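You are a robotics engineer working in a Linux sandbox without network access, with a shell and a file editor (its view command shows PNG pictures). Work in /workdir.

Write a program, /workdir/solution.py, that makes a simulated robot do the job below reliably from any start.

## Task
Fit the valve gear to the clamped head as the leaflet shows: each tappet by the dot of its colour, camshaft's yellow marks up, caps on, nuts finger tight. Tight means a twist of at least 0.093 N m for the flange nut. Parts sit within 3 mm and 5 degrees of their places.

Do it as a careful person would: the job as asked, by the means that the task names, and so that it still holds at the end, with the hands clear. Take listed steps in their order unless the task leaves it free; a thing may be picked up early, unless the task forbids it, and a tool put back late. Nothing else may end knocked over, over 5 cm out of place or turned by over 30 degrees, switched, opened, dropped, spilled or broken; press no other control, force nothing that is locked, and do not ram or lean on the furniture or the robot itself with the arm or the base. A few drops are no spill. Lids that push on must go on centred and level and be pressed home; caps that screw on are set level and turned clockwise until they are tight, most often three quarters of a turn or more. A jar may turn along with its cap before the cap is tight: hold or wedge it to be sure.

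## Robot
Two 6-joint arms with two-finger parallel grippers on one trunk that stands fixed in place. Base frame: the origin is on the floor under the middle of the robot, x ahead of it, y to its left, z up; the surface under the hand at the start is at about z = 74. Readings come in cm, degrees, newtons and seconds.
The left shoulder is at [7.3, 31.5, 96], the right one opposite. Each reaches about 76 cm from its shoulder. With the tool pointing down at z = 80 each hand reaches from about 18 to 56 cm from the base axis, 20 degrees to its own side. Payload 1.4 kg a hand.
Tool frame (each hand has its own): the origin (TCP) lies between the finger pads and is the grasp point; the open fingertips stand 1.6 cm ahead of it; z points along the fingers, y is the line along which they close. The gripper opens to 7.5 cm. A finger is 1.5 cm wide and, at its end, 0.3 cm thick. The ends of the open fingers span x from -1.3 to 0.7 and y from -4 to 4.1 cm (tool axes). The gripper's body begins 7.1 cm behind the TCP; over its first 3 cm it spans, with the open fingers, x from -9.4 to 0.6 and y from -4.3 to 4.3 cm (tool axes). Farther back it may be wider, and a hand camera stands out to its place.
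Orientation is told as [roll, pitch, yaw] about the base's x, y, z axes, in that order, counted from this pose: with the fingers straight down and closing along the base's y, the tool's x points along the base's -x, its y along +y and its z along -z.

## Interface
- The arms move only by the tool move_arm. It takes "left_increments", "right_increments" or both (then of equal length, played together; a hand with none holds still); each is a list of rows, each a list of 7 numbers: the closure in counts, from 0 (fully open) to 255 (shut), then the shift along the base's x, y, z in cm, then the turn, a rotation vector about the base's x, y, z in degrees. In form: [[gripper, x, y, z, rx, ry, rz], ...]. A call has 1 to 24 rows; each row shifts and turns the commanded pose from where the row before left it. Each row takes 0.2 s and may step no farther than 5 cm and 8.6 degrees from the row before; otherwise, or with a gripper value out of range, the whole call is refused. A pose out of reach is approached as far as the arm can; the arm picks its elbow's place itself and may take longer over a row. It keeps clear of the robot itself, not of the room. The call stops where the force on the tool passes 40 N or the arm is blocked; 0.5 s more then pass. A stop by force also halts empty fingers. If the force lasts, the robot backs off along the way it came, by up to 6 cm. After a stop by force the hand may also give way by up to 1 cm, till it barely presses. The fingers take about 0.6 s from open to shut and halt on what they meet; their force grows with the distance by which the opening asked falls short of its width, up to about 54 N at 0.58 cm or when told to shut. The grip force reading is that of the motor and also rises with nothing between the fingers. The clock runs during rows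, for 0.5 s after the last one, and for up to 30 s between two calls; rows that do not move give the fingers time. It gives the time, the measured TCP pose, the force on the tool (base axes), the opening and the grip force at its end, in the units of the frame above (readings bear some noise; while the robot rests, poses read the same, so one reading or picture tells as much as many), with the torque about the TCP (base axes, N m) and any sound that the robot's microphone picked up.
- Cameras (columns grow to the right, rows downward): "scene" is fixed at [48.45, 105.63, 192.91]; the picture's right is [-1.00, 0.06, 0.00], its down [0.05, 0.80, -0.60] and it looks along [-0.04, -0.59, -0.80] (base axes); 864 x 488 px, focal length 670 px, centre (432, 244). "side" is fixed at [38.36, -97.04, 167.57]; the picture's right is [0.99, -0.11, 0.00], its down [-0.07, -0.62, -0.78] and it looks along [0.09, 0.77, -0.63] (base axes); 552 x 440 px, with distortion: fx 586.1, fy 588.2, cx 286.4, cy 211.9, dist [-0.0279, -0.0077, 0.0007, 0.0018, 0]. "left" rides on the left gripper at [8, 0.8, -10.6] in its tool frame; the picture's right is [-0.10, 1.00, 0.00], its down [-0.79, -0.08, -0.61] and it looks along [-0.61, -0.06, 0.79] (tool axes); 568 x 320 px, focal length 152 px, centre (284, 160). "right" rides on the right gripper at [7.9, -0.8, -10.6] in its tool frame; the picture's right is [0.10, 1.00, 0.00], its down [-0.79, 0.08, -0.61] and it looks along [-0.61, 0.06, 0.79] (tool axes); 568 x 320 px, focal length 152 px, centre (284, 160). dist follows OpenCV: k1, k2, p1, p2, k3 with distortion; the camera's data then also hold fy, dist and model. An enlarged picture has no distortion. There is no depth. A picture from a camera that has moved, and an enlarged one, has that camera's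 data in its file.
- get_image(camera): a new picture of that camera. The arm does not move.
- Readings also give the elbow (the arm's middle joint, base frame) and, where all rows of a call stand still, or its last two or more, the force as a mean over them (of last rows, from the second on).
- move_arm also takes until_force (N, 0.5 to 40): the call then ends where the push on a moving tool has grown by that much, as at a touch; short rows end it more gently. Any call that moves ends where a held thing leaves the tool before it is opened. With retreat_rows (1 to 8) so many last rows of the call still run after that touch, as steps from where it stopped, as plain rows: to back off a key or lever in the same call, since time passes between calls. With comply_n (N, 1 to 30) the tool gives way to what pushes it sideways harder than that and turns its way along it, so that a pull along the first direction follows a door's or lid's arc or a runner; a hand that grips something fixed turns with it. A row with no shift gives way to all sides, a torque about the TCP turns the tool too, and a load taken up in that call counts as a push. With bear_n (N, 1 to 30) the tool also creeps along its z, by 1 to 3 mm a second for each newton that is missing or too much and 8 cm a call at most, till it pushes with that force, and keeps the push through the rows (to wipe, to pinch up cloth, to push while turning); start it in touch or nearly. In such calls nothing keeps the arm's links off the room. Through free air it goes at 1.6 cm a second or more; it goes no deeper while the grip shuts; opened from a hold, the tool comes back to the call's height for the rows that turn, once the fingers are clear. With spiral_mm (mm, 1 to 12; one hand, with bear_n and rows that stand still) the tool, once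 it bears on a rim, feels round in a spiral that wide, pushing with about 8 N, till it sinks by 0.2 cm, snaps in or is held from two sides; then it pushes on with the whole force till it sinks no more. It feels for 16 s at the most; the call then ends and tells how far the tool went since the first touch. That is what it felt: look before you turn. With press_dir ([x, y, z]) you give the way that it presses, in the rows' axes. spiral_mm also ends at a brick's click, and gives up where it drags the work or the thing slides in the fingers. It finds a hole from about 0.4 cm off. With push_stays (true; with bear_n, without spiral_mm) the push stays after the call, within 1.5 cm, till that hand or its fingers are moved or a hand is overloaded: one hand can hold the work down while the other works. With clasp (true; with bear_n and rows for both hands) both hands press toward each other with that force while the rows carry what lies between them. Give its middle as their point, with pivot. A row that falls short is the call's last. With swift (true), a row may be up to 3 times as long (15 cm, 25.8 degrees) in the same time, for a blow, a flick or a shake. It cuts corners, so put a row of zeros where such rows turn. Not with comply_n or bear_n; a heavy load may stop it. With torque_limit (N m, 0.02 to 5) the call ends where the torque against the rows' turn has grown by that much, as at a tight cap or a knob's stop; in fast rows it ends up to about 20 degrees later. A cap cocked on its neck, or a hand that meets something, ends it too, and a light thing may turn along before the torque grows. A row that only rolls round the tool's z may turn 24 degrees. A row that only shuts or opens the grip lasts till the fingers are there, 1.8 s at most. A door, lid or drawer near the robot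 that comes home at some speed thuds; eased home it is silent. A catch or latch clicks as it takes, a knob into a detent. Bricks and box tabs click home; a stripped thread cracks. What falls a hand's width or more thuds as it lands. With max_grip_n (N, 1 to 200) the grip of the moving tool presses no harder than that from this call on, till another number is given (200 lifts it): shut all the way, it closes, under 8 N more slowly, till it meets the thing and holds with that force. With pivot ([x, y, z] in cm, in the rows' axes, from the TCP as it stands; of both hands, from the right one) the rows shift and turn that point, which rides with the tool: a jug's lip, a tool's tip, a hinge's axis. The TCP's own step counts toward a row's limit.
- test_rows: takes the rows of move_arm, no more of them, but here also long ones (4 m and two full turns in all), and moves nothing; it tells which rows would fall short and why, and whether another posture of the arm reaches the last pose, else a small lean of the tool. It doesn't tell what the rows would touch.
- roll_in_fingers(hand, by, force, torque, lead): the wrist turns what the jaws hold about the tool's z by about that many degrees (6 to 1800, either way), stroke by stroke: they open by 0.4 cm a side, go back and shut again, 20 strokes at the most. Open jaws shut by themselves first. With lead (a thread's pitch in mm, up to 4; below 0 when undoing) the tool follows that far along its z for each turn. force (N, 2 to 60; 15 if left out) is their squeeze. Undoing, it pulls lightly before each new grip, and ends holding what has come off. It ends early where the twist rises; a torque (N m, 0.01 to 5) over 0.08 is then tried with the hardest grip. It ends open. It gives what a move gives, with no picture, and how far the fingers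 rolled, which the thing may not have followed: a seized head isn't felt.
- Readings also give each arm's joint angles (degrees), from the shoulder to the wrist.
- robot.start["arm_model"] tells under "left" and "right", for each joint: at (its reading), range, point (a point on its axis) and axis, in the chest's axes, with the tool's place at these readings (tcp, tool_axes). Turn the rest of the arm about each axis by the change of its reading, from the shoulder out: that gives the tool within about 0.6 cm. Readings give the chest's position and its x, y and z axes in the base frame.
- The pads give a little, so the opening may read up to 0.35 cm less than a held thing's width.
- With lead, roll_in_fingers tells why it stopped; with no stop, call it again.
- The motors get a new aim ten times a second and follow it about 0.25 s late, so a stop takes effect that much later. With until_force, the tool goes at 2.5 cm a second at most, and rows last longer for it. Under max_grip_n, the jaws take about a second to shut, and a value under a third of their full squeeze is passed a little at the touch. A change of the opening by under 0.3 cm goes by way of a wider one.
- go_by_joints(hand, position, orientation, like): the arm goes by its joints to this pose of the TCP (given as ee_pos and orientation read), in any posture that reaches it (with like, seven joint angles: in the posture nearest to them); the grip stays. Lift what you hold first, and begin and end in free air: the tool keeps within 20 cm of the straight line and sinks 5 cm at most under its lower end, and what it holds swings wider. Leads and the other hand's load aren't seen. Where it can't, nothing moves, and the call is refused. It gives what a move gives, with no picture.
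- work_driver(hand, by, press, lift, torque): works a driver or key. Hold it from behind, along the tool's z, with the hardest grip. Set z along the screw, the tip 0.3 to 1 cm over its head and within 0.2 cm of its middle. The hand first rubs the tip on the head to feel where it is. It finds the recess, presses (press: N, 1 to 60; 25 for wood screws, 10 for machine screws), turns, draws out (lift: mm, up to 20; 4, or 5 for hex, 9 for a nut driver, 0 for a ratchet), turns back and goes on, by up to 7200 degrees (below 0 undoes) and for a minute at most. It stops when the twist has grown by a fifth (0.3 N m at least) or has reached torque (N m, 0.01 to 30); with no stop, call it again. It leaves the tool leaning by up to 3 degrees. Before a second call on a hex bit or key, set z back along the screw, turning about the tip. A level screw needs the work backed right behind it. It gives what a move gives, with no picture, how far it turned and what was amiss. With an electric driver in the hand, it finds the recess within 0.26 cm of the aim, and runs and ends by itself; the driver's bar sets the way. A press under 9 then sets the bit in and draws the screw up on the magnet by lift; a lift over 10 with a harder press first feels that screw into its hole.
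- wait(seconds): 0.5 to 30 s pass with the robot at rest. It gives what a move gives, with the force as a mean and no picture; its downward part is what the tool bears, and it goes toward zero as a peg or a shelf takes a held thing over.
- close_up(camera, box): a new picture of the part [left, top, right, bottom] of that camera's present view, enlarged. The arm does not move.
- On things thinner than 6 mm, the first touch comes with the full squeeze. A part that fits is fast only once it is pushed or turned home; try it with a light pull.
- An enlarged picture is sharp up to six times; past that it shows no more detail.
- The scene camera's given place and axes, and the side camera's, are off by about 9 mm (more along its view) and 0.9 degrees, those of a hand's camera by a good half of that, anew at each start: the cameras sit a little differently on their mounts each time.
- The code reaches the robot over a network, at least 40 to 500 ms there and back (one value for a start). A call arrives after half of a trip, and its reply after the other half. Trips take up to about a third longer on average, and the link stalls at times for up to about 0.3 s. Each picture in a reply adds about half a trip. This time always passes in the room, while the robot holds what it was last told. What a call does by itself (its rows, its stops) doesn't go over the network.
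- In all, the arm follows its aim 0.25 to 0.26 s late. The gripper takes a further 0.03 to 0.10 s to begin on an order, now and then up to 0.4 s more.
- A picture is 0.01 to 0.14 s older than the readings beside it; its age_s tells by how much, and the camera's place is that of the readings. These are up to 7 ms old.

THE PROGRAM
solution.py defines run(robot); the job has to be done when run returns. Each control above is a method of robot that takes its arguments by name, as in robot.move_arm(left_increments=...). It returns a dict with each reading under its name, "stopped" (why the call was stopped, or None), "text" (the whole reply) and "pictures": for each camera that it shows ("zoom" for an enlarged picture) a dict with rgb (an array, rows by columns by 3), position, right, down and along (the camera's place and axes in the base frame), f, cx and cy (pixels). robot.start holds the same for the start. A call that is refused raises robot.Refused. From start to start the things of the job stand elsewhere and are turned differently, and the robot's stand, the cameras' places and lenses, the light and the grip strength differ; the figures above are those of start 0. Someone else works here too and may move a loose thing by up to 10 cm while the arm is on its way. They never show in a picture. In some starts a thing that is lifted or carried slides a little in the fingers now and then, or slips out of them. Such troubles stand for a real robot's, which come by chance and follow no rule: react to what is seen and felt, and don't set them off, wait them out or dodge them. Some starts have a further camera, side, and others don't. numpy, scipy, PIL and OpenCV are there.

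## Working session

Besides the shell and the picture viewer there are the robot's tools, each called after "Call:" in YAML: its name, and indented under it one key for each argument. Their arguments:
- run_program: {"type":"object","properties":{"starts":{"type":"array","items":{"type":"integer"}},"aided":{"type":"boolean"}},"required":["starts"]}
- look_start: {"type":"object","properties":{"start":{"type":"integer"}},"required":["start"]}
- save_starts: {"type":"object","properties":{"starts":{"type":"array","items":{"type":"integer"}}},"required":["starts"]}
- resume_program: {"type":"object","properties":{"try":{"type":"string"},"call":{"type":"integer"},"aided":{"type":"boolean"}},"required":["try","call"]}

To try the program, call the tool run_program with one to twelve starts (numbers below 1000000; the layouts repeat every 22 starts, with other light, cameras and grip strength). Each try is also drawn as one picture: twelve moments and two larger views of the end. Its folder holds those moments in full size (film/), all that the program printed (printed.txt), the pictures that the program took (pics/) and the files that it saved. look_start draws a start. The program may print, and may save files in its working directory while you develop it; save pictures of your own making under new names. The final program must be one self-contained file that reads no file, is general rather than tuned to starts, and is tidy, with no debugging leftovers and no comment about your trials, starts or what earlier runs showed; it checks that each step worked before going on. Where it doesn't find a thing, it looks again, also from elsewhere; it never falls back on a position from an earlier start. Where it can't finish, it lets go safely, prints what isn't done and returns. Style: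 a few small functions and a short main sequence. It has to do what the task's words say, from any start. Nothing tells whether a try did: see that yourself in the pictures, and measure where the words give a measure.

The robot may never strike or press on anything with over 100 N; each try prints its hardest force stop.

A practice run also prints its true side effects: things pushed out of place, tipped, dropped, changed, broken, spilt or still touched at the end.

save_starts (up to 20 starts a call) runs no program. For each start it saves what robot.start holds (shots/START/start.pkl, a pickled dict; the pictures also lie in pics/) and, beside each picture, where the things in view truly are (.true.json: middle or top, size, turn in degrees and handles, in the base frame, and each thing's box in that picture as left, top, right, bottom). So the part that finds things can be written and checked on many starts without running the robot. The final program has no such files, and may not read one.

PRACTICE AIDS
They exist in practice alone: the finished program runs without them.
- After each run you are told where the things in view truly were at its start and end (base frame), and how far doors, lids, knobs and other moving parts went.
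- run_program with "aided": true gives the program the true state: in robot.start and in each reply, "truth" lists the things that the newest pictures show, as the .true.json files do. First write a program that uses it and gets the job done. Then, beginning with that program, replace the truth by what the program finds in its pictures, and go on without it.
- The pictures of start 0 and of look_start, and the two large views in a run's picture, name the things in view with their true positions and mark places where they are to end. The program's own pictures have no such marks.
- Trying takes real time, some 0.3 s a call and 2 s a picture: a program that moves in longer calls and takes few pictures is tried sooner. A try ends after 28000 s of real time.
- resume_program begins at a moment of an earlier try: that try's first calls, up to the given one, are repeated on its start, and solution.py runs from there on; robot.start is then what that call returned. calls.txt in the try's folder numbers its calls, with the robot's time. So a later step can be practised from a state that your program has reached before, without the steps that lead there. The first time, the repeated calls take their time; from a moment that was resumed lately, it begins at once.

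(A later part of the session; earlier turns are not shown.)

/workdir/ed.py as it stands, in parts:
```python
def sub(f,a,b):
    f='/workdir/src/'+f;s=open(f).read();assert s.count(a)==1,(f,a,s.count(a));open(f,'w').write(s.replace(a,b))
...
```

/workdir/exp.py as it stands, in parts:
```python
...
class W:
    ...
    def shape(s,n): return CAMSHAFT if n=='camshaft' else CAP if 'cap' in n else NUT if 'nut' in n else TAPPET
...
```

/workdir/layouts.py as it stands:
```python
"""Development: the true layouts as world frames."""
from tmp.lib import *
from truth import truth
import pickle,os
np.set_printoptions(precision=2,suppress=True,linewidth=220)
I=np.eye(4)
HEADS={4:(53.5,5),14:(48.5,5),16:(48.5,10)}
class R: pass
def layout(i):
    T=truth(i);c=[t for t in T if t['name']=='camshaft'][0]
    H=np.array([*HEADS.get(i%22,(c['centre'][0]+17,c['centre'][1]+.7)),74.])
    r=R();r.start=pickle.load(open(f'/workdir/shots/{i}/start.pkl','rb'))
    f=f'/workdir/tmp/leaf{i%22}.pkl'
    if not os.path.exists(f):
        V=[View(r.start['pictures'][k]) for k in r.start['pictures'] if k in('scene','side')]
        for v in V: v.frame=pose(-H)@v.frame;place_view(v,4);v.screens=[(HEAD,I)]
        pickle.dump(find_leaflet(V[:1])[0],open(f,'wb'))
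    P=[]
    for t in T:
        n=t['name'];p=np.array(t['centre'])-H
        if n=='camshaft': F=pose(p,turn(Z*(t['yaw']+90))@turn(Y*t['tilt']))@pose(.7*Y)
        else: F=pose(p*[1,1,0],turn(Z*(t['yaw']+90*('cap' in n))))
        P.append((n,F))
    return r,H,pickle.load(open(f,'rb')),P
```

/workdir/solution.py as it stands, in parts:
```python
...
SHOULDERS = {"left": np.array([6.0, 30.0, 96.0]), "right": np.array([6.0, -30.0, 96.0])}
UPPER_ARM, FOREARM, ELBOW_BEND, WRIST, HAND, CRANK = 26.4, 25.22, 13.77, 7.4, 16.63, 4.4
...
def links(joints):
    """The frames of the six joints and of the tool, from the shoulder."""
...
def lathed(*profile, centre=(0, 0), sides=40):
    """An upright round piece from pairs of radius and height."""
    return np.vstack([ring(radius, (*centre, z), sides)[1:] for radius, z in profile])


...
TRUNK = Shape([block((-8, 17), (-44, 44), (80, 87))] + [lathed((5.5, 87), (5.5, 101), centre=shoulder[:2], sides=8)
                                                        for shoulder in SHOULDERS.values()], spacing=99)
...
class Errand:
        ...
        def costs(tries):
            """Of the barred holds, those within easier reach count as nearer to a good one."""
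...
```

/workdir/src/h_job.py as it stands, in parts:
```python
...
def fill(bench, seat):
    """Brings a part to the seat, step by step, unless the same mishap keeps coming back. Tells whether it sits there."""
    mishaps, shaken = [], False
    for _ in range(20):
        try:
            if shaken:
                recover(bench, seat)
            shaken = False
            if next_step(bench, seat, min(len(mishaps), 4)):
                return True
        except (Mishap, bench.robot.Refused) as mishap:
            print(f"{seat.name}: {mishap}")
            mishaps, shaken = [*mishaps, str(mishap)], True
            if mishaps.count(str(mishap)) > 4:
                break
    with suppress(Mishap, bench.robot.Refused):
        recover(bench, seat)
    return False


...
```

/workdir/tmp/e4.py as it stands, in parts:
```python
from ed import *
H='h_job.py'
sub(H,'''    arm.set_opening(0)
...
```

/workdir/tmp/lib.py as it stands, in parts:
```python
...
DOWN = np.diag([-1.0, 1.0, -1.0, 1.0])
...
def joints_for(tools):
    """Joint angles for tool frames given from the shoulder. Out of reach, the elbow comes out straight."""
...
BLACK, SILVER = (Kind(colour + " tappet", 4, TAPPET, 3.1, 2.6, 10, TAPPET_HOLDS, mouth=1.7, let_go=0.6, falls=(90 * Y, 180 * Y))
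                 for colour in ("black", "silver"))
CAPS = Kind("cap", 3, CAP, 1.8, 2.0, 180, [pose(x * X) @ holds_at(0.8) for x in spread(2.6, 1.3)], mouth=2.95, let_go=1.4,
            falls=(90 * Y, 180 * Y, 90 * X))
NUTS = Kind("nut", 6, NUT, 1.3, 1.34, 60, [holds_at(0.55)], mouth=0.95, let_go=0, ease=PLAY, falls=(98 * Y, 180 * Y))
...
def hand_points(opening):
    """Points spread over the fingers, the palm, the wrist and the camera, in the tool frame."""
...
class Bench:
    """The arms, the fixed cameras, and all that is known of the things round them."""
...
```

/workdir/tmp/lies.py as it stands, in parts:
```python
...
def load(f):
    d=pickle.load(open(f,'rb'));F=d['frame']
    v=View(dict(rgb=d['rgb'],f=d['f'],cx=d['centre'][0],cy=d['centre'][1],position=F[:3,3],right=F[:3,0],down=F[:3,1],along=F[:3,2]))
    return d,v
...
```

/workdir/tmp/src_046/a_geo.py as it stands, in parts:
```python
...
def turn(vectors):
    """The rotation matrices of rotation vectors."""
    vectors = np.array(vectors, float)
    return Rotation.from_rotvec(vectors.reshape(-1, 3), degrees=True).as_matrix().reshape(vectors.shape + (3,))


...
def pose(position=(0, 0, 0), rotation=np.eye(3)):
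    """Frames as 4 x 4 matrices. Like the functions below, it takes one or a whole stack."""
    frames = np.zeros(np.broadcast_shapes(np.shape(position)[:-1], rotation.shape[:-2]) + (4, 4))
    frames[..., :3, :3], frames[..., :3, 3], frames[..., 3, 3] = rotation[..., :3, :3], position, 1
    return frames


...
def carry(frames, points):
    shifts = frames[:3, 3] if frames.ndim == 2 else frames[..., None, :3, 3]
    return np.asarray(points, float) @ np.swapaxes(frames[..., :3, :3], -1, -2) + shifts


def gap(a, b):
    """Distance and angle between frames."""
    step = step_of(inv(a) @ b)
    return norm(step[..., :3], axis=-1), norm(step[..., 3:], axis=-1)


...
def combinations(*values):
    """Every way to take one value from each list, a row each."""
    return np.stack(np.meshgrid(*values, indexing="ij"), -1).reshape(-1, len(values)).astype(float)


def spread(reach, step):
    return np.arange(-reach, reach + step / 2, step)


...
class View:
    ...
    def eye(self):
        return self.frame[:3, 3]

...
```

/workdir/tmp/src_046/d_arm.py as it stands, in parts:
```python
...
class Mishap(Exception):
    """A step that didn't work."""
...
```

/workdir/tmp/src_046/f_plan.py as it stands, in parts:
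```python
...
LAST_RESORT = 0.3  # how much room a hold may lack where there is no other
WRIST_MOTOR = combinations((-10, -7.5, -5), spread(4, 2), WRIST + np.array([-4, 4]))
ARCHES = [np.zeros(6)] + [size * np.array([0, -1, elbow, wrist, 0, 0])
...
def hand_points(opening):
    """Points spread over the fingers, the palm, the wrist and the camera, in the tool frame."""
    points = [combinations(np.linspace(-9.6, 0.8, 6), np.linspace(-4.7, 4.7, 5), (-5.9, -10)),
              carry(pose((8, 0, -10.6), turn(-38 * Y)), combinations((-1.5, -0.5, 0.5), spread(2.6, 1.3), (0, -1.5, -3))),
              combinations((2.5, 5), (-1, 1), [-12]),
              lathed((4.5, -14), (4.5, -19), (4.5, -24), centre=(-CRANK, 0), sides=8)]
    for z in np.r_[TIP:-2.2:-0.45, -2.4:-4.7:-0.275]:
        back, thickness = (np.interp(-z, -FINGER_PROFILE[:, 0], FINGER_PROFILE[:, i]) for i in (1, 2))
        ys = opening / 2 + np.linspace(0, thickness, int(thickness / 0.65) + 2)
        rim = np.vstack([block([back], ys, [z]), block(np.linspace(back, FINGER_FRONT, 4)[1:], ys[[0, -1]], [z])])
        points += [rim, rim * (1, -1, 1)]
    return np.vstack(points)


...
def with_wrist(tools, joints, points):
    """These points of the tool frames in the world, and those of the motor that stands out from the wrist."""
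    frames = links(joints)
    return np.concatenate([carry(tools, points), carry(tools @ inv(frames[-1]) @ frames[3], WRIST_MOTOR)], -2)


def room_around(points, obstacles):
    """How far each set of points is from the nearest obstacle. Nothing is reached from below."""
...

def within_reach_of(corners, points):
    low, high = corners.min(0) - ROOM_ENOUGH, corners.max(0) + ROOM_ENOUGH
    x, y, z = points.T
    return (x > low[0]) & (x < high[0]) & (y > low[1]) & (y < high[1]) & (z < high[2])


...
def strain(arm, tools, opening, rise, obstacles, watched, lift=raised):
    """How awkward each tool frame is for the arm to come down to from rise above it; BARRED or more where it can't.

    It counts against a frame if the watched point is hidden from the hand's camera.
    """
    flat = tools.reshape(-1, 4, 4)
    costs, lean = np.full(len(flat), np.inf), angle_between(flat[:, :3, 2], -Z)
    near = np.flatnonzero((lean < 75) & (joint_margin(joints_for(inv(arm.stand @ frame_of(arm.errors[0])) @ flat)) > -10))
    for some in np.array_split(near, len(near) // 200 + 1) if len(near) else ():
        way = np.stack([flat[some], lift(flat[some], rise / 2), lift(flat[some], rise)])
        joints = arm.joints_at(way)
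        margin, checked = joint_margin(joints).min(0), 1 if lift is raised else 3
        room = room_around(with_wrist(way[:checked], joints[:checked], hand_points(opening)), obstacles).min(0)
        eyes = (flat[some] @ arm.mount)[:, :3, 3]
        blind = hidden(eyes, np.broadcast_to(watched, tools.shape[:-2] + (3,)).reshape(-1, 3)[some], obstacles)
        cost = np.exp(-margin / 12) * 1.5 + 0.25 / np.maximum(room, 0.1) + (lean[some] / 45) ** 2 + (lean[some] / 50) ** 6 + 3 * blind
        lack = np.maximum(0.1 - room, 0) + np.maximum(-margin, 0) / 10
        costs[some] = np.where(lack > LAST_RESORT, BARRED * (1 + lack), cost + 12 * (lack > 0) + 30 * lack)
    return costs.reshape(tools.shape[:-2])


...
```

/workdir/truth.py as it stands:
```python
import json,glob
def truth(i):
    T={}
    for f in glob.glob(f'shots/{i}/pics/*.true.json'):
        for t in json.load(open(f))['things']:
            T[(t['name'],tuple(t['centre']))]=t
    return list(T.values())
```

```bash
cd /workdir && cat src/d_arm.py && cat src/b_kin.py && grep -n "TRUNK" src/*.py && cat tmp/zone.py
```

```text
# ---------------------------------------------------------------- an arm with its hand and camera

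FULL_OPENING = 7.5
BITE = np.array([-0.1, 0, 1.0])
ERROR_SLACK = np.array([[3, 3, 1, 1, 1, 1], [1, 1, 1, 4, 3, 3], [0.02, 0.02, 0.02, 0.06, 0.12, 0.02],
                        [0.1, 0.1, 0.1, 0.3, 0.3, 0.3]])  # of stand, joint zeros, sag per cm of lever, and hand
FRICTION_LAG = np.array([0.15, 0.28, 0.15, 0.17, 0.2, 0.2])
SIGHT_SLACK = np.array([0.06, 0.06, 0.06, 0.15, 0.15, 0.15])


class Mishap(Exception):
    """A step that didn't work."""


def close_up(robot, camera, lens, points, widest=1.0):
    """An enlarged picture round these points. The lens is a whole view of that camera, put in its present place."""
    pixels = np.clip(lens.project(points), 0, lens.size)
    size = lens.size * np.clip((np.ptp(pixels, axis=0) / lens.size).max(), 1 / 6, widest)
    corner = np.clip((pixels.min(0) + pixels.max(0) - size) / 2, 0, lens.size - size)
    return View(robot.close_up(camera=camera, box=[*corner.tolist(), *(corner + size).tolist()])["pictures"]["zoom"])


def paced(corners, pace):
    """Joint angles, one a row, that lead through these at up to pace cm a row, more slowly near both ends."""
    fine = np.vstack([*np.linspace(corners[:-1], corners[1:], 8, endpoint=False, axis=1), corners[-1]])
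    tools = links(fine)[-1]
    shifts, turns = gap(tools[:-1], tools[1:])
    from_end = np.minimum(shifts.cumsum(), shifts.sum() - shifts.cumsum())
    clock = np.r_[0, np.maximum(shifts / np.minimum(pace, 1 + 0.5 * from_end), turns / 7).cumsum()]
    ticks = np.linspace(0, clock[-1], int(clock[-1]) + 3)
    return np.stack([np.interp(ticks, clock, joint) for joint in fine.T], 1)


class Arm:
    """Moves one hand in the world frame. Each look at the deck teaches it how its readings differ from the truth.

    held is the frame of its part in the tool frame, and width how wide that is between the fingers. Another arm that
    holds the same part belongs to its team and moves along.
    """

    def __init__(self, robot, side):
        self.robot, self.side, self.stand = robot, side, pose(SHOULDERS[side])
        self.part, self.held, self.width, self.team, self.parked = None, None, 0.0, [self], False
        self.errors, self.trim, self.sights = np.zeros((4, 6)), np.zeros(6), []
        self.note(robot.start)
        self.closure, self.load, self.aim, self.lead = 0, 0.0, self.joints, np.zeros(6)
        self.lens = View(robot.start["pictures"][side])
        self.mount = self.told_mount = inv(pose(SHOULDERS[side]) @ links(self.joints)[-1]) @ self.lens.frame

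    def note(self, reply):
        rotation = Rotation.from_euler("xyz", reply[self.side + "_orientation"], degrees=True).as_matrix()
        self.joints = joints_for(pose(np.array(reply[self.side + "_ee_pos"]) - SHOULDERS[self.side], rotation) @ DOWN)
        self.force, moment = np.array(reply[self.side + "_force"]), 100 * np.array(reply[self.side + "_wrist_torque"])
        self.give = torques(self.joints, 0 * Z, self.force, moment) / STIFFNESS
        self.opening, self.stopped = reply[self.side + "_opening"], reply.get("stopped")

    # ---- where the tool truly is

    def modelled(self, joints, errors):
        stand, zeros, sag, hand = errors.reshape(4, 6)
        return self.stand @ frame_of(stand) @ links(joints + zeros + sag * torques(joints, HAND_MIDDLE, Z))[-1] @ frame_of(hand)

    def tools_at(self, joints):
        """The tool's true frames at these readings: the model, trimmed near the place of the latest look."""
        latest = self.sights[-1][0] if self.sights else self.joints
        nearness = np.exp(-(((joints - latest) / (15, 20, 30, 40, 40, 120)) ** 2).sum(-1, keepdims=True))
        return self.modelled(joints, self.errors) @ frame_of(nearness * self.trim)

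    def joints_at(self, tools):
        """The readings at which the tool truly has these frames."""
        to_shoulder = inv(self.stand @ frame_of(self.errors[0]))
        joints = ideal = joints_for(to_shoulder @ tools)
        for _ in range(2):
            joints = joints + ideal - joints_for(to_shoulder @ self.tools_at(joints))
        return joints

    @property
    def tool(self):
        return self.tools_at(self.joints)

    def learn(self, view):
        """Fits the model anew to all views that the deck has placed."""
        self.sights.append((self.joints, view.frame))
        joints, cameras = map(np.array, zip(*self.sights))
        from_seen = self.mount @ inv(cameras)

        def misses(errors):
            off = step_of(from_seen @ self.modelled(joints, errors)) / SIGHT_SLACK
            return np.r_[off.ravel(), errors / ERROR_SLACK.ravel()]

        self.errors = least_squares(misses, self.errors.ravel(), x_scale=ERROR_SLACK.ravel(), max_nfev=3).x.reshape(4, 6)
        self.trim = step_of(inv(self.modelled(self.joints, self.errors)) @ view.frame @ inv(self.mount))

    # ---- looking

    def aim_lens(self):
        self.lens.frame = self.tool @ self.mount
        self.lens.screens = [(hand_shape(round(arm.opening, 1)), arm.tool) for arm in self.team]

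    def look(self, points, screens=(), widest=1.0):
        """A close-up of these points."""
        self.aim_lens()
        view = close_up(self.robot, self.side, self.lens, points, widest)
        self.joints = joints_for(pose(-SHOULDERS[self.side]) @ view.frame @ inv(self.told_mount))
        self.aim_lens()
        view.frame, view.screens = self.lens.frame, self.lens.screens + list(screens)
        return view

    def sight_deck(self, screens=(), doubt=0.4):
        """Corrects the model by a look at the deck. Returns that view, or None if too little of the deck shows."""
        self.aim_lens()
        self.lens.screens += screens
        marks = np.vstack([DOTS, BOLT_HOLES])
        marks = marks[self.lens.shows(marks + 0.15 * Z) & (angle_between(self.lens.eye - marks, Z) < 68)]
        if len(marks) < 5:
            return None
        nearest = marks[np.argsort(norm(marks - self.tool[:3, 3], axis=1))[:20 if doubt > 1 else 12]]
        view = self.look(np.vstack([nearest + (1 + doubt) * way for way in (X, -X, Y, -Y)]), screens, 0.7)
        if not place_view(view, doubt):
            return None
        self.learn(view)
        return view

    def find_fingers(self):
        """Corrects the camera's mount by the fingers' outlines. Tells how well they matched."""
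        sights = []
        for opening in (FULL_OPENING, 4.6, 2.2):
            self.set_opening(opening)
            view = self.look(carry(self.tool, block((-1, 1), (-5.6, 5.6), (-1, 2.5))))
            view.frame, view.screens = self.mount, []
            sights.append((view, finger_outline(self.opening)))
        steps = combinations(*[spread(1.35, 0.15)] * 3, [0], [0], [0])
        tool, match = fit_shape(sights, np.eye(4), [0.7] * 3 + [0.3] * 3, steps=steps, cell=0.15)
        self.mount = inv(tool) @ self.mount
        return match

    # ---- moving

    def play(self, aims, **how):
        """Sends the team's motors through these joint angles, by arm and row. Tells whether they ran to the end."""
        tools = links(np.concatenate([[[arm.aim] for arm in self.team], aims], 1))[-1]
        steps = np.concatenate([np.diff(tools[..., :3, 3], axis=1), turn_of(tools[:, 1:] @ inv(tools[:, :-1]))], -1)
        pieces = int((norm(steps.reshape(-1, 2, 3), axis=-1) / (4.8, 8.3)).max()) + 1
        steps = steps.repeat(pieces, 1) / pieces
        for first in range(0, steps.shape[1], 24):
            reply = self.robot.move_arm(**how, **{arm.side + "_increments": [[arm.closure, *step] for step in own.tolist()]
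                                                  for arm, own in zip(self.team, steps[:, first:first + 24])})
            for arm, own in zip(self.team, aims):
                arm.note(reply)
                arm.aim = arm.joints - arm.give if reply["stopped"] or "bear_n" in how else own[-1]
            if reply["stopped"]:
                return False
        return True

    @staticmethod
    def bend(joints, force):
        """How far the aim must lie beyond the joints for the hand to push with this force."""
        return torques(joints, BITE, force) / STIFFNESS

    def aims_along(self, path, push):
        """The aims that take the joints along the path against their friction, with the load and this push."""
        leads = [self.lead]
        for step in np.diff(path, axis=0):
            leads.append(np.clip(leads[-1] + 3 * step, -FRICTION_LAG, FRICTION_LAG))
        self.lead, aims = leads[-1], path + leads + self.bend(path, self.load * Z + push)
        return aims + np.maximum(1 - np.arange(len(aims)) / min(len(aims) - 1, 4), 0)[:, None] * (self.aim - aims[0])

    def follow(self, route, pace, push=None, rest=2):
        """Goes through a list of joint readings and rests for so many rows. Tells whether it got there.

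        A move in touch with something has a push, if only a zero one. After a free one, what it missed is learnt.
        """
        paths = [paced(np.vstack([self.joints, unstretched(np.array(route))]), pace)]
        for mate in self.team[1:]:
            path = mate.joints_at(self.tools_at(paths[0]) @ self.held @ inv(mate.held))
            paths.append(path + np.linspace(mate.joints - path[0], 0, len(path)))
        aims = np.array([arm.aims_along(path, 0 * Z if push is None else push) for arm, path in zip(self.team, paths)])
        done = self.play(np.pad(aims[:, 1:], ((0, 0), (0, rest), (0, 0)), "edge"))
        if done and push is None:
            for arm, path in zip(self.team, paths):
                arm.aim = arm.aim + 0.7 * (arm.joints - path[-1])
        return done

    def move(self, *tools, pace=1.0, **how):
        return self.follow(self.joints_at(np.array(tools)), pace, **how)

    def glide(self, tool, within, lift=raised):
        """Comes down to the frame in shrinking steps, each of which takes out what the last one missed."""
        up = (lift(tool, 1) - tool)[:3, 3]
        for attempt in range(4):
            if attempt:
                self.move(lift(tool, 0.5))
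            for _ in range(7):
                height = (self.tool - tool)[:3, 3] @ up
                wanted = max(0.55 * height - 0.12, 0)
                if height < 0.08:
                    break
                if not self.move(lift(tool, wanted)) or (self.tool - tool)[:3, 3] @ up > wanted + 0.9:
                    raise Mishap(self.stopped or "something was in the hand's way")
            if norm(np.cross((self.tool - tool)[:3, 3], up)) < within * (1 + attempt / 3) and height > -0.12:
                break

    def feel_round(self):
        """Bears down lightly and feels round in a spiral till what the hand holds sinks in."""
        self.play([[self.aim] * 4], bear_n=5, spiral_mm=5, press_dir=[0, 0, -1])

    def set_opening(self, opening):
        for arm in self.team:
            arm.closure = int(round(255 * np.clip(1 - opening / FULL_OPENING, 0, 1)))
        return self.play([[arm.aim] for arm in self.team])


# ---------------------------------------------------------------- the arms' geometry

DOWN = np.diag([-1.0, 1.0, -1.0, 1.0])
SHOULDERS = {"left": np.array([6.0, 30.0, 96.0]), "right": np.array([6.0, -30.0, 96.0])}
UPPER_ARM, FOREARM, ELBOW_BEND, WRIST, HAND, CRANK = 26.4, 25.22, 13.77, 7.4, 16.63, 4.4
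JOINT_AXES = np.array([Z, Y, Y, Y, -X, Z])
JOINT_STEPS = np.array([0 * X, 2 * X, UPPER_ARM * Z, FOREARM * Z, WRIST * Z, 0 * Z])
JOINT_ZEROS = np.array([0, 0, -ELBOW_BEND, ELBOW_BEND, 0, 0])
JOINT_RANGE = np.array([[-100, -45, 22, -85, -82, -115], [100, 112, 160, 85, 82, 115]])
HAND_MIDDLE = (-CRANK, 0, 4 - HAND)
STIFFNESS = np.radians([8000, 8000, 8000, 1000, 1000, 1000])  # N cm a degree


def joints_for(tools):
    """Joint angles for tool frames given from the shoulder. Out of reach, the elbow comes out straight."""
    along, across = tools[..., :3, 2], tools[..., :3, 0]
    wrist = tools[..., :3, 3] - HAND * along - CRANK * across
    swing = np.arctan2(wrist[..., 1], wrist[..., 0])
    out = np.stack([np.cos(swing), np.sin(swing), 0 * swing], -1)
    aside = np.cross(Z, out)
    pitch = np.arctan2((along * out).sum(-1), along[..., 2]) % (2 * np.pi)
    r = (wrist * out).sum(-1) - WRIST * np.sin(pitch) - 2
    h = wrist[..., 2] - WRIST * np.cos(pitch)
    bend = np.arccos(np.clip((r ** 2 + h ** 2 - UPPER_ARM ** 2 - FOREARM ** 2) / (2 * UPPER_ARM * FOREARM), -1, 1))
    lift = np.arctan2(r, h) - np.arctan2(FOREARM * np.sin(bend), UPPER_ARM + FOREARM * np.cos(bend))
    elbow = bend + np.radians(ELBOW_BEND)
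    unrolled = np.cross(aside, np.sin(pitch)[..., None] * out + np.cos(pitch)[..., None] * Z)
    roll = np.arctan2((across * np.cross(along, unrolled)).sum(-1), (across * unrolled).sum(-1))
    lean = np.arcsin(np.clip((along * aside).sum(-1), -1, 1))
    return np.degrees(np.stack([swing, lift, elbow, pitch - lift - elbow, lean, roll], -1))


def unstretched(joints):
    """The joints with a nearly straight elbow, which is hard to steer, bent to the end of its range."""
    return joints + np.maximum(JOINT_RANGE[0, 2] - joints[..., 2:3], 0) * (0, -0.49, 1, -0.51, 0, 0)


def links(joints):
    """The frames of the six joints and of the tool, from the shoulder."""
    steps = pose(JOINT_STEPS, turn(JOINT_AXES * (joints + JOINT_ZEROS)[..., None]))
    frames = [steps[..., 0, :, :]]
    for i in range(1, 6):
        frames.append(frames[-1] @ steps[..., i, :, :])
    return frames + [frames[-1] @ pose([CRANK, 0, HAND])]


def torques(joints, point, force, moment=0 * Z):
    """The torques on the joints, in N cm, of a force at this point of the tool frame and a moment."""
    frames = links(joints)
    place = (frames[-1] @ [*point, 1])[..., :3]
    return np.stack([((frame[..., :3, :3] @ axis) * (np.cross(place - frame[..., :3, 3], force) + moment)).sum(-1)
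                     for frame, axis in zip(frames, JOINT_AXES)], -1)


src/c_shapes.py:108:TRUNK = Shape([block((-8, 17), (-44, 44), (80, 87))] + [lathed((5.5, 87), (5.5, 101), centre=shoulder[:2], sides=8)
src/f_plan.py:66:    return np.any([shape.hides(frame, eyes, points, 0) for shape, frame in obstacles if shape in (HEAD, TRUNK)], axis=0)
src/g_bench.py:29:        return ([(HEAD, np.eye(4)), (REST, pose(REST_MIDDLE)), (LEAFLET_STAND, self.leaflet), (TRUNK, pose(-self.head))]
import sys,pickle,re,collections
sys.path.insert(0,'/workdir/tmp')
from lib import *
np.set_printoptions(precision=2,suppress=True,linewidth=200)
here,out=pickle.load(open('runs/047_start157/zone.pkl','rb'))
print(collections.Counter(re.sub(r'[-\d.]+','#',t)[:110] for _,_,t in out).most_common(6))
T=np.array([o[0] for o in out]);q=np.array([o[1] for o in out]);bad=np.array(["body" in o[2] for o in out]);ok=np.array(['short' not in o[2] for o in out])
short=np.array([float((re.search(r'short by ([\d.]+)',o[2]) or [0,0])[1]) for o in out])
keep=bad|ok;print(bad.sum(),ok.sum())
P=with_wrist(T,q,hand_points(4.5))
room=room_around(P,[(TRUNK,np.eye(4))]+[]) 
def room2(P):
    return room_around(P+50*Z,[(TRUNK,pose(50*Z))])
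room=room2(P)
print('model room bad',np.sort(room[bad])[::-1][:30],'ok',np.sort(room[ok])[:30])
from scipy.optimize import differential_evolution
def depth(p,P):
    x,zl,zh=p[:3];d=np.stack([P[...,0]-x,zl-P[...,2],P[...,2]-zh]);return (norm(np.maximum(d,0),axis=0)+np.minimum(d.max(0),0)).min(-1)
def cost(p):
    d=depth(p,P)-p[3];return (np.minimum(np.maximum(d[bad]+.2,0),2).sum()+np.minimum(np.maximum(.2-d[ok],0),2).sum())
r=differential_evolution(cost,[(5,22),(70,88),(82,100),(0,6)],maxiter=40,seed=1);print(r.x,r.fun)
d=depth(r.x,P)-r.x[3];print('bad',np.sort(d[bad])[::-1][:12],'ok',np.sort(d[ok])[:12])
for i in np.flatnonzero(bad&(room>0.1))[:14]: print(T[i,:3,3],'x',T[i,:3,0],'z',T[i,:3,2],q[i].round(),'room %.1f d %.1f short %.1f'%(room[i],d[i],short[i]))
st=pickle.load(open('shots/3/start.pkl','rb'))
```

```bash
cd /workdir && cat runs/046_start157/printed.txt; tail -40 runs/046_start157/calls.txt | cut -c1-260; ls runs/046_start157 runs/047_start157
```

```text
black tappet at x = 0, y = -6.7: it wasn't where it had been seen
silver tappet at x = 0, y = -2.6: something was in the hand's way
silver tappet at x = 0, y = -2.6: something was in the hand's way
silver tappet at x = 0, y = -2.6: something was in the hand's way
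silver tappet at x = 0, y = -2.6: something was in the hand's way
silver tappet at x = 0, y = -2.6: something was in the hand's way
Not done: silver tappet at x = 0, y = -2.6; silver tappet at x = 0, y = 2.6; silver tappet at x = 0, y = 16; camshaft at x = 0, y = 0; cap at x = 0, y = 0; cap at x = 0, y = -19.5; cap at x = 0, y = 19.5; nut at x = 2.7, y = 0; nut at x = -2.7, y = 0; nut at x = 2.7, y = -19.5; nut at x = -2.7, y = -19.5; nut at x = 2.7, y = 19.5; nut at x = -2.7, y = 19.5
333 586.3 s move_arm
334 588.5 s move_arm
335 588.9 s close_up
336 589.5 s close_up
337 591.9 s move_arm
338 596.0 s move_arm
339 596.4 s close_up
340 598.1 s move_arm
341 598.4 s close_up
342 599.8 s move_arm
343 602.0 s move_arm
344 604.0 s move_arm
345 605.9 s move_arm
346 606.2 s close_up
347 608.1 s move_arm
348 608.4 s close_up
349 609.7 s move_arm
350 611.9 s move_arm
351 614.0 s move_arm
352 615.7 s move_arm
353 616.1 s close_up
354 618.0 s move_arm
355 618.3 s close_up
356 619.5 s move_arm
357 621.8 s move_arm
358 623.9 s move_arm
359 625.6 s move_arm
360 625.9 s close_up
361 627.6 s move_arm
362 628.0 s close_up
363 629.3 s move_arm
364 631.5 s move_arm
365 633.5 s move_arm
366 635.2 s move_arm
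367 635.5 s close_up
368 637.3 s move_arm
369 637.6 s close_up
370 638.9 s move_arm
371 641.2 s move_arm
372 646.1 s move_arm
runs/046_start157:
calls.txt
film
film.png
pics
printed.txt
solution.py

runs/047_start157:
calls.txt
film
film.png
pics
printed.txt
solution.py
zone.pkl
```

```bash
cd /workdir && grep -n "def gap" -A5 src/a_geo.py && cat > tmp/e48.py <<'EOF'
from ed import *
sub('f_plan.py','''WRIST_MOTOR = combinations''','''TRUNK_SPARE = 0.5  # how much smaller than its shape the trunk is to the robot's own guard
HAND_BODY = np.vstack([
    combinations(np.linspace(-9.6, 0.8, 6), np.linspace(-4.7, 4.7, 5), (-5.9, -10)),
    carry(pose((8, 0, -10.6), turn(-38 * Y)), combinations((-1.5, -0.5, 0.5), spread(2.6, 1.3), (0, -1.5, -3))),
    combinations((2.5, 5), (-1, 1), [-12]),
    lathed((4.5, -14), (4.5, -19), (4.5, -24), centre=(-CRANK, 0), sides=8)])
WRIST_MOTOR = combinations''')
sub('f_plan.py','''    points = [combinations(np.linspace(-9.6, 0.8, 6), np.linspace(-4.7, 4.7, 5), (-5.9, -10)),
              carry(pose((8, 0, -10.6), turn(-38 * Y)), combinations((-1.5, -0.5, 0.5), spread(2.6, 1.3), (0, -1.5, -3))),
              combinations((2.5, 5), (-1, 1), [-12]),
              lathed((4.5, -14), (4.5, -19), (4.5, -24), centre=(-CRANK, 0), sides=8)]
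''','''    points = [HAND_BODY]
''')
sub('f_plan.py','''def within_reach_of(''','''def room_by_readings(arm, joints):
    """How far the hand is from the trunk as the robot's own guard reckons it, which goes by the readings."""
    tools = pose(SHOULDERS[arm.side]) @ links(joints)[-1]
    return room_around(with_wrist(tools, joints, HAND_BODY), [(TRUNK, np.eye(4))]) + TRUNK_SPARE


def within_reach_of(''')
sub('f_plan.py','''    It counts against a frame if the watched point is hidden from the hand's camera.
''','''    It counts against a frame if the watched point is hidden from the hand's camera, or the hand has been blocked near it.
''')
sub('f_plan.py','''        eyes = (flat[some] @ arm.mount)[:, :3, 3]
''','''        room, eyes = np.minimum(room, room_by_readings(arm, joints[0])), (flat[some] @ arm.mount)[:, :3, 3]
''')
sub('f_plan.py','''    return costs.reshape(tools.shape[:-2])
''','''    for blocked in arm.blocked:
        shifts, turns = gap(blocked, flat)
        costs += 5 * np.exp(-(shifts / 3) ** 2 - (turns / 25) ** 2)
    return costs.reshape(tools.shape[:-2])
''')
sub('d_arm.py','''        self.errors, self.trim, self.sights = np.zeros((4, 6)), np.zeros(6), []
''','''        self.errors, self.trim, self.sights, self.blocked = np.zeros((4, 6)), np.zeros(6), [], []
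''')
sub('d_arm.py','''    holds the same part belongs to its team and moves along.
''','''    holds the same part belongs to its team and moves along. blocked lists the frames that it couldn't come down to.
''')
sub('d_arm.py','''                    raise Mishap(self.stopped or "something was in the hand's way")
''','''                    self.blocked.append(tool)
                    raise Mishap(self.stopped or "something was in the hand's way")
''')
sub('h_job.py','mishaps.count(str(mishap)) > 4','mishaps.count(str(mishap)) > 6')
EOF
PYTHONPATH=. python3 tmp/e48.py && python3 mk.py final && python3 -c "import dev;dev.load()" && diff tmp/solution_046.py solution.py; cat plan_test.py; cat x10.py; ls -la --time-style=full-iso runs/046_start*/calls.txt runs/047_start157/calls.txt runs/046_start156/solution.py
```

```text
87:def gap(a, b):
88-    """Distance and angle between frames."""
89-    step = step_of(inv(a) @ b)
90-    return norm(step[..., :3], axis=-1), norm(step[..., 3:], axis=-1)
91-
92-
556c556
<     holds the same part belongs to its team and moves along.
---
>     holds the same part belongs to its team and moves along. blocked lists the frames that it couldn't come down to.
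562c562
<         self.errors, self.trim, self.sights = np.zeros((4, 6)), np.zeros(6), []
---
>         self.errors, self.trim, self.sights, self.blocked = np.zeros((4, 6)), np.zeros(6), [], []
716a717
>                     self.blocked.append(tool)
978a980,985
> TRUNK_SPARE = 0.5  # how much smaller than its shape the trunk is to the robot's own guard
> HAND_BODY = np.vstack([
>     combinations(np.linspace(-9.6, 0.8, 6), np.linspace(-4.7, 4.7, 5), (-5.9, -10)),
>     carry(pose((8, 0, -10.6), turn(-38 * Y)), combinations((-1.5, -0.5, 0.5), spread(2.6, 1.3), (0, -1.5, -3))),
>     combinations((2.5, 5), (-1, 1), [-12]),
>     lathed((4.5, -14), (4.5, -19), (4.5, -24), centre=(-CRANK, 0), sides=8)])
987,990c994
<     points = [combinations(np.linspace(-9.6, 0.8, 6), np.linspace(-4.7, 4.7, 5), (-5.9, -10)),
<               carry(pose((8, 0, -10.6), turn(-38 * Y)), combinations((-1.5, -0.5, 0.5), spread(2.6, 1.3), (0, -1.5, -3))),
<               combinations((2.5, 5), (-1, 1), [-12]),
<               lathed((4.5, -14), (4.5, -19), (4.5, -24), centre=(-CRANK, 0), sides=8)]
---
>     points = [HAND_BODY]
1027a1032,1037
> def room_by_readings(arm, joints):
>     """How far the hand is from the trunk as the robot's own guard reckons it, which goes by the readings."""
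>     tools = pose(SHOULDERS[arm.side]) @ links(joints)[-1]
>     return room_around(with_wrist(tools, joints, HAND_BODY), [(TRUNK, np.eye(4))]) + TRUNK_SPARE
> 
> 
1046c1056
<     It counts against a frame if the watched point is hidden from the hand's camera.
---
>     It counts against a frame if the watched point is hidden from the hand's camera, or the hand has been blocked near it.
1056c1066
<         eyes = (flat[some] @ arm.mount)[:, :3, 3]
---
>         room, eyes = np.minimum(room, room_by_readings(arm, joints[0])), (flat[some] @ arm.mount)[:, :3, 3]
1060a1071,1073
>     for blocked in arm.blocked:
>         shifts, turns = gap(blocked, flat)
>         costs += 5 * np.exp(-(shifts / 3) ** 2 - (turns / 25) ** 2)
1931c1944
<             if mishaps.count(str(mishap)) > 4:
---
>             if mishaps.count(str(mishap)) > 6:
"""Development: plans whole jobs on the true layouts, with routes, without a robot."""
from layouts import *
import tmp.lib as lib,time,sys
KN={'black tappet':BLACK,'silver tappet':SILVER,'camshaft':SHAFT,'camshaft cap':CAPS,'flange nut':NUTS}
def seats():
    dots=[SILVER,BLACK,BLACK,SILVER]*2
    S=[Seat(k,(0,y,6.4)) for k in(BLACK,SILVER) for y,d in zip(BORES,dots) if d is k]+[Seat(SHAFT,(0,0,BEARING))]
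    return S+[Seat(CAPS,(0,y,BEARING)) for y in(0,19.5,-19.5)]+[Seat(NUTS,(x,y,13)) for y in(0,19.5,-19.5) for x in(2.7,-2.7)]
def jump(b,a,T,out):
    P=hand_points(round(a.opening,1))
    if a.part: P=np.vstack([P,carry(a.held,a.part.kind.shape.points[::7])])
    r=route_to(a,T,P,b.things(a.part))
    if r is None: out.append('NOROUTE')
    a.joints=a.joints_at(T)
for i in map(int,sys.argv[1:]):
    r,H,L,P=layout(i);b=Bench(r);b.head=H;b.leaflet=L
    for a in b.arms: a.stand=pose(-H)@a.stand;a.joints=a.joints_at(pose(-H)@PARKED[a.side])
    b.parts=[Part(KN[n],F) for n,F in P]
    if i==4: b.parts[[p.kind for p in b.parts].index(SHAFT)].frame@=turned(180*Y)
    t0=time.process_time();out=[]
    for s in seats():
        if not b.loose(s.kind):
            if s.kind is not NUTS: out.append('none');continue
            b.parts.append(Part(NUTS,pose([-8,-33,0])))
        out.append('|'+s.kind.name[:3])
        for hop in range(5):
            e=Errand(b,s,0)
            try: p,g,firm,_=e.first_grip();(a,rel),*_=g.items()
            except Mishap: out.append('FAIL'+str([q.frame[:2,3].round() for q in b.loose(s.kind)]));b.parts.remove(b.loose(s.kind)[0]);break
            if len(g)>1: out.append('BOTH');p.frame=s.frame;p.fitted=True;break
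            a.opening=s.kind.span;jump(b,a,backed(p.frame@rel,3.8),out);a.joints=a.joints_at(p.frame@rel)
            a.part,a.held,a.opening=p,inv(rel),s.kind.width
            w=e.way_to_seat(a) if firm else None
            out.append(a.side[0].upper()+('' if firm else '~%d/%.2f'%(90-angle_between((p.frame@rel)[:3,1],Z),room_around(carry(p.frame@rel,hand_points(s.kind.span)),b.things()))))
            if w:
                jump(b,a,raised(w[1],s.kind.mouth+3)@rel,out);p.frame=s.frame;p.fitted=True;a.part=None
                if w[0]: out.append(str(w[0]))
                break
            try: F=e.best_stopover(a)
            except Mishap: out.append('NOSPOT');a.part=None;b.parts.remove(p);break
            jump(b,a,raised(F,3)@rel,out);p.frame=F;a.part=None;out.append('(%d,%d,%d)'%tuple(F[:3,3].round())+(str(turn_of(F).round()) if s.kind is SHAFT else ''))
    print(i,H[:2],' '.join(out),'%.0fs'%(time.process_time()-t0),flush=True)
def main(robot):
    LIMIT[0]=430
    bench=Bench(robot);seats=seats_in_order(bench.set_up());bench.survey(BLACK)
    rng=np.random.default_rng(int(abs(bench.head[0])*1e4))
    real=set_in;mode=[]
    def spoilt(bench,arm,seat,frame,low):
        if not mode: return real(bench,arm,seat,frame,low)
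        how=mode.pop();kind=seat.kind;w=rng.uniform(0,6.28);way=np.array([np.cos(w),np.sin(w),0])
        if kind is not CAPS and min(abs(frame[1,3]-np.array(PEDESTALS)))<4: way[1]=0;way=unit(way)
        at=lambda F:F@inv(arm.held)
        bench.travel(arm,at(raised(frame,kind.mouth+3)));take_bearings(bench,arm,seat);refit(bench,arm)
        arm.glide(at(raised(frame,kind.mouth+.9)),.2);take_bearings(bench,arm,seat)
        if how=='cock':
            t=rng.uniform(12,24)*(1 if kind is not CAPS else .4);F=pose(frame[:3,3]+(kind.mouth-.05)*Z,turn(t*np.cross(Z,way))@frame[:3,:3])
            arm.move(at(raised(F,.7)));arm.move(at(F),pace=.3,push=0*Z);arm.move(at(raised(F,-.4)),pace=.3,push=0*Z)
        elif how=='offset':
            t=rng.uniform(.35,.8);F=pose(t*way+kind.mouth*Z)@frame;arm.glide(at(raised(F,.3)),.2);arm.move(at(F),pace=.3,push=0*Z)
        else:
            t=rng.uniform(0,.4);arm.move(at(pose(t*way+(kind.mouth+rng.uniform(.3,2))*Z)@frame))
            log('SPOIL drop',t,way);arm.set_opening(arm.width+1);arm.move(raised(arm.tool,3));arm.set_opening(0);raise Mishap('dropped')
        log('SPOIL',how,t,way)
    globals()['set_in']=spoilt
    done=[]
    for i,how in zip(rng.permutation([3,0,5,7,6,1]),[str(h) for h in rng.permutation(['cock','cock','offset','drop','cock'])]):
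        mode[:]=[how]*bool(how);done.append((how,fill(bench,seats[i])))
    print(done)
    for a in bench.arms: bench.park(a)
-rw-r--r-- 1 agent agent  42692 1970-01-01 00:00:00.000000000 +0000 runs/046_start156/calls.txt
-rw-r--r-- 1 agent agent 100744 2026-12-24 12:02:32.978207660 +0000 runs/046_start156/solution.py
-rw-r--r-- 1 agent agent   7636 1970-01-01 00:00:00.000000000 +0000 runs/046_start157/calls.txt
-rw-r--r-- 1 agent agent  49612 1970-01-01 00:00:00.000000000 +0000 runs/046_start158/calls.txt
-rw-r--r-- 1 agent agent  44858 1970-01-01 00:00:00.000000000 +0000 runs/046_start159/calls.txt
-rw-r--r-- 1 agent agent  39615 1970-01-01 00:00:00.000000000 +0000 runs/046_start160/calls.txt
-rw-r--r-- 1 agent agent  46484 1970-01-01 00:00:00.000000000 +0000 runs/046_start161/calls.txt
-rw-r--r-- 1 agent agent  40190 1970-01-01 00:00:00.000000000 +0000 runs/046_start162/calls.txt
-rw-r--r-- 1 agent agent  40444 1970-01-01 00:00:00.000000000 +0000 runs/046_start163/calls.txt
-rw-r--r-- 1 agent agent  48375 1970-01-01 00:00:00.000000000 +0000 runs/046_start164/calls.txt
-rw-r--r-- 1 agent agent  37343 1970-01-01 00:00:00.000000000 +0000 runs/046_start165/calls.txt
-rw-r--r-- 1 agent agent  12744 1970-01-01 00:00:00.000000000 +0000 runs/047_start157/calls.txt
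```

```bash
cd /workdir && nproc && cat > tmp/chk48.py <<'EOF'
from layouts import *
np.set_printoptions(precision=2,suppress=True,linewidth=200)
r,H,L,P=layout(3);b=Bench(r);b.head=H;b.leaflet=L
print(H)
for a in b.arms: a.stand=pose(-H)@a.stand
a=b.arms[1]
R=Rotation.from_euler('xyz',[0.7,5.3,86.8],degrees=True).as_matrix()
for z in (81.2,80,78,76.5):
    T=pose(np.array([20.9,-10.9,z]),R)@DOWN
    q=joints_for(pose(-SHOULDERS['right'])@T)
    W=pose(-H)@T
    pts=with_wrist(T[None],q[None],HAND_BODY)
    print(z,q.round(),room_by_readings(a,q[None]),'world',room_around(with_wrist(W[None],q[None],hand_points(4.5)),[(TRUNK,pose(-H))]),'minx',pts[0][pts[0][:,0].argsort()[:4]].round(1).tolist())
print([(n,(F[:3,3]+H).round(1)) for n,F in P if 'tappet' in n])
EOF
PYTHONPATH=. python3 tmp/chk48.py; (seq 0 21 | OMP_NUM_THREADS=1 OPENBLAS_NUM_THREADS=1 timeout 150 xargs -P $(nproc) -n 1 python3 plan_test.py > tmp/plan48.txt 2>&1); sort -n tmp/plan48.txt | cut -c1-420
```

```text
2
0 [53.5 15. ] |bla L |bla L |bla L |bla L |sil L |sil L |sil L |sil L~0/0.18 (-20,37,0) L |cam BOTH |cap R (-17,-18,0) L |cap R (-17,-18,0) L |cap R~3/0.50 (-2,-37,0) R |nut L 120 |nut L 120 |nut L 120 |nut L 120 |nut R 60 |nut R 120 74s
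1 [43.5  0. ] |bla L |bla L |bla L |bla L |sil R |sil L |sil L |sil L |cam L |cap R |cap R (-17,-18,0) L |cap R |nut R 120 |nut R 180 |nut L 120 |nut R (-17,-18,0) L 180 |nut R 180 |nut R 180 20s
2 [38.5  0. ] |bla L |bla L |bla L |bla L |sil L |sil L |sil L |sil L |cam L~-15/0.47 (-11,32,2)[0. 0. 0.] L |cap R |cap R |cap R |nut R 120 |nut R 180 |nut R 60 |nut R (-5,6,8) L 180 |nut R 180 |nut R 180 25s
3 [ 43.5 -25. ] |bla R |bla R |bla R |bla R |sil R |sil R |sil R |sil R |cam R |cap R |cap R |cap R~6/0.51 (-11,37,0) R |nut R 180 |nut R 180 |nut R 120 |nut R 60 |nut R 180 |nut R 180 34s
4 [53.5  5. ] |bla L |bla L |bla L |bla L |sil L |sil L (-17,18,0) R |sil L |sil L |cam R~-14/0.32 (-17,0,4)[  0. -60.   0.] L~29/0.12 (-17,0,4)[  0. -15.   0.] BOTH |cap R |cap R (-17,-18,0) L |cap R |nut L 60 |nut R 60 |nut L 120 |nut R (-23,-18,0) L 180 |nut R 120 |nut R 120 28s
5 [43.5  5. ] |bla L |bla L |bla L |bla L |sil L |sil L |sil L |sil L |cam L |cap R |cap R (-17,-18,0) L |cap R |nut R 120 |nut R 120 |nut R (-17,-18,0) L 180 |nut R (-17,-18,0) L 180 |nut R 180 |nut R 180 21s
6 [53.5  0. ] |bla L |bla L |bla L |bla L |sil R |sil L (-23,-6,0) R |sil L |sil L |cam BOTH |cap R |cap R (-17,18,0) L |cap R |nut R 60 |nut L 120 |nut L 120 |nut R (-23,-18,0) L 120 |nut R 120 |nut R 120 22s
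Traceback (most recent call last):
  File "/workdir/tmp/chk48.py", line 1, in <module>
    from layouts import *
  File "/workdir/layouts.py", line 2, in <module>
    from tmp.lib import *
  File "/workdir/tmp/lib.py", line 11, in <module>
    import cv2
ModuleNotFoundError: No module named 'cv2'
```

```bash
cd /workdir && cp tmp/chk48.py ./chk48.py && python3 chk48.py; rm chk48.py
```

```text
[ 43.5 -25.   74. ]
81.2 [ 58.  19. 125.  41.  -2. -28.] [0.13] world [-1.09] minx [[16.3, -10.9, 87.2], [16.3, -10.5, 91.3], [16.4, -8.8, 87.0], [16.5, -8.4, 91.1]]
80 [ 58.  21. 125.  39.  -2. -28.] [-0.23] world [-1.09] minx [[16.3, -10.9, 86.0], [16.3, -10.5, 90.1], [16.4, -8.8, 85.8], [16.5, -8.4, 89.9]]
78 [ 58.  24. 127.  34.  -2. -28.] [-0.23] world [-1.09] minx [[16.3, -10.9, 84.0], [16.3, -10.5, 88.1], [16.4, -8.8, 83.8], [16.5, -8.4, 87.9]]
76.5 [ 58.  27. 127.  31.  -2. -28.] [-0.23] world [-1.09] minx [[16.3, -10.9, 82.5], [16.3, -10.5, 86.6], [16.4, -8.8, 82.3], [16.5, -8.4, 86.4]]
[('silver tappet', array([ 20.2, -10.4,  74. ])), ('black tappet', array([28.6,  8.3, 74. ])), ('black tappet', array([43.4,  0.8, 74. ])), ('silver tappet', array([22.2,  9.9, 74. ])), ('silver tappet', array([46.9,  9.3, 74. ])), ('black tappet', array([35.4, -0.5, 74. ])), ('black tappet', array([51.4,  4.2, 74. ])), ('silver tappet', array([53.8, -8.7, 74. ]))]
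```

```bash
cd /workdir && cat > chk48.py <<'EOF'
from layouts import *
import pickle
np.set_printoptions(precision=2,suppress=True,linewidth=200)
here,out=pickle.load(open('runs/047_start157/zone.pkl','rb'))
T=np.array([o[0] for o in out]);q=np.array([o[1] for o in out]);bad=np.array(["body" in o[2] for o in out]);ok=np.array(['short' not in o[2] for o in out])
print(bad.sum(),ok.sum())
for name,pts in (('body',HAND_BODY),('4.5',hand_points(4.5)),('3',hand_points(3.0)),('2',hand_points(2.0))):
    room=room_around(with_wrist(T,q,pts),[(TRUNK,np.eye(4))])
    print(name,'bad',np.sort(room[bad])[::-1][:14],'ok pct',np.percentile(room[ok],[0,2,5,10,20,30,50]))
R=Rotation.from_euler('xyz',[0.7,5.3,86.8],degrees=True).as_matrix()
print(BLACK.span,NUTS.span,CAPS.span)
EOF
python3 chk48.py; rm chk48.py
```

```text
153 107
body bad [ 0.22  0.12 -0.44 -0.7  -0.74 -0.81 -0.91 -0.93 -1.11 -1.12 -1.15 -1.16 -1.21 -1.27] ok pct [-2.35 -1.93 -1.53 -1.13 -0.6  -0.2   0.56]
4.5 bad [-0.93 -1.12 -1.16 -1.21 -1.23 -1.27 -1.4  -1.64 -1.66 -1.79 -1.82 -1.84 -1.91 -1.98] ok pct [-3.06 -2.12 -1.54 -1.21 -0.86 -0.44  0.34]
3 bad [-0.7  -0.93 -1.12 -1.16 -1.19 -1.21 -1.27 -1.33 -1.35 -1.36 -1.4  -1.54 -1.59 -1.67] ok pct [-2.94 -2.12 -1.54 -1.21 -0.77 -0.3   0.47]
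2 bad [-0.7  -0.91 -0.93 -1.12 -1.16 -1.21 -1.27 -1.33 -1.35 -1.36 -1.4  -1.41 -1.54 -1.59] ok pct [-2.86 -2.12 -1.54 -1.21 -0.77 -0.3   0.47]
4.5 2.7 3.2
```

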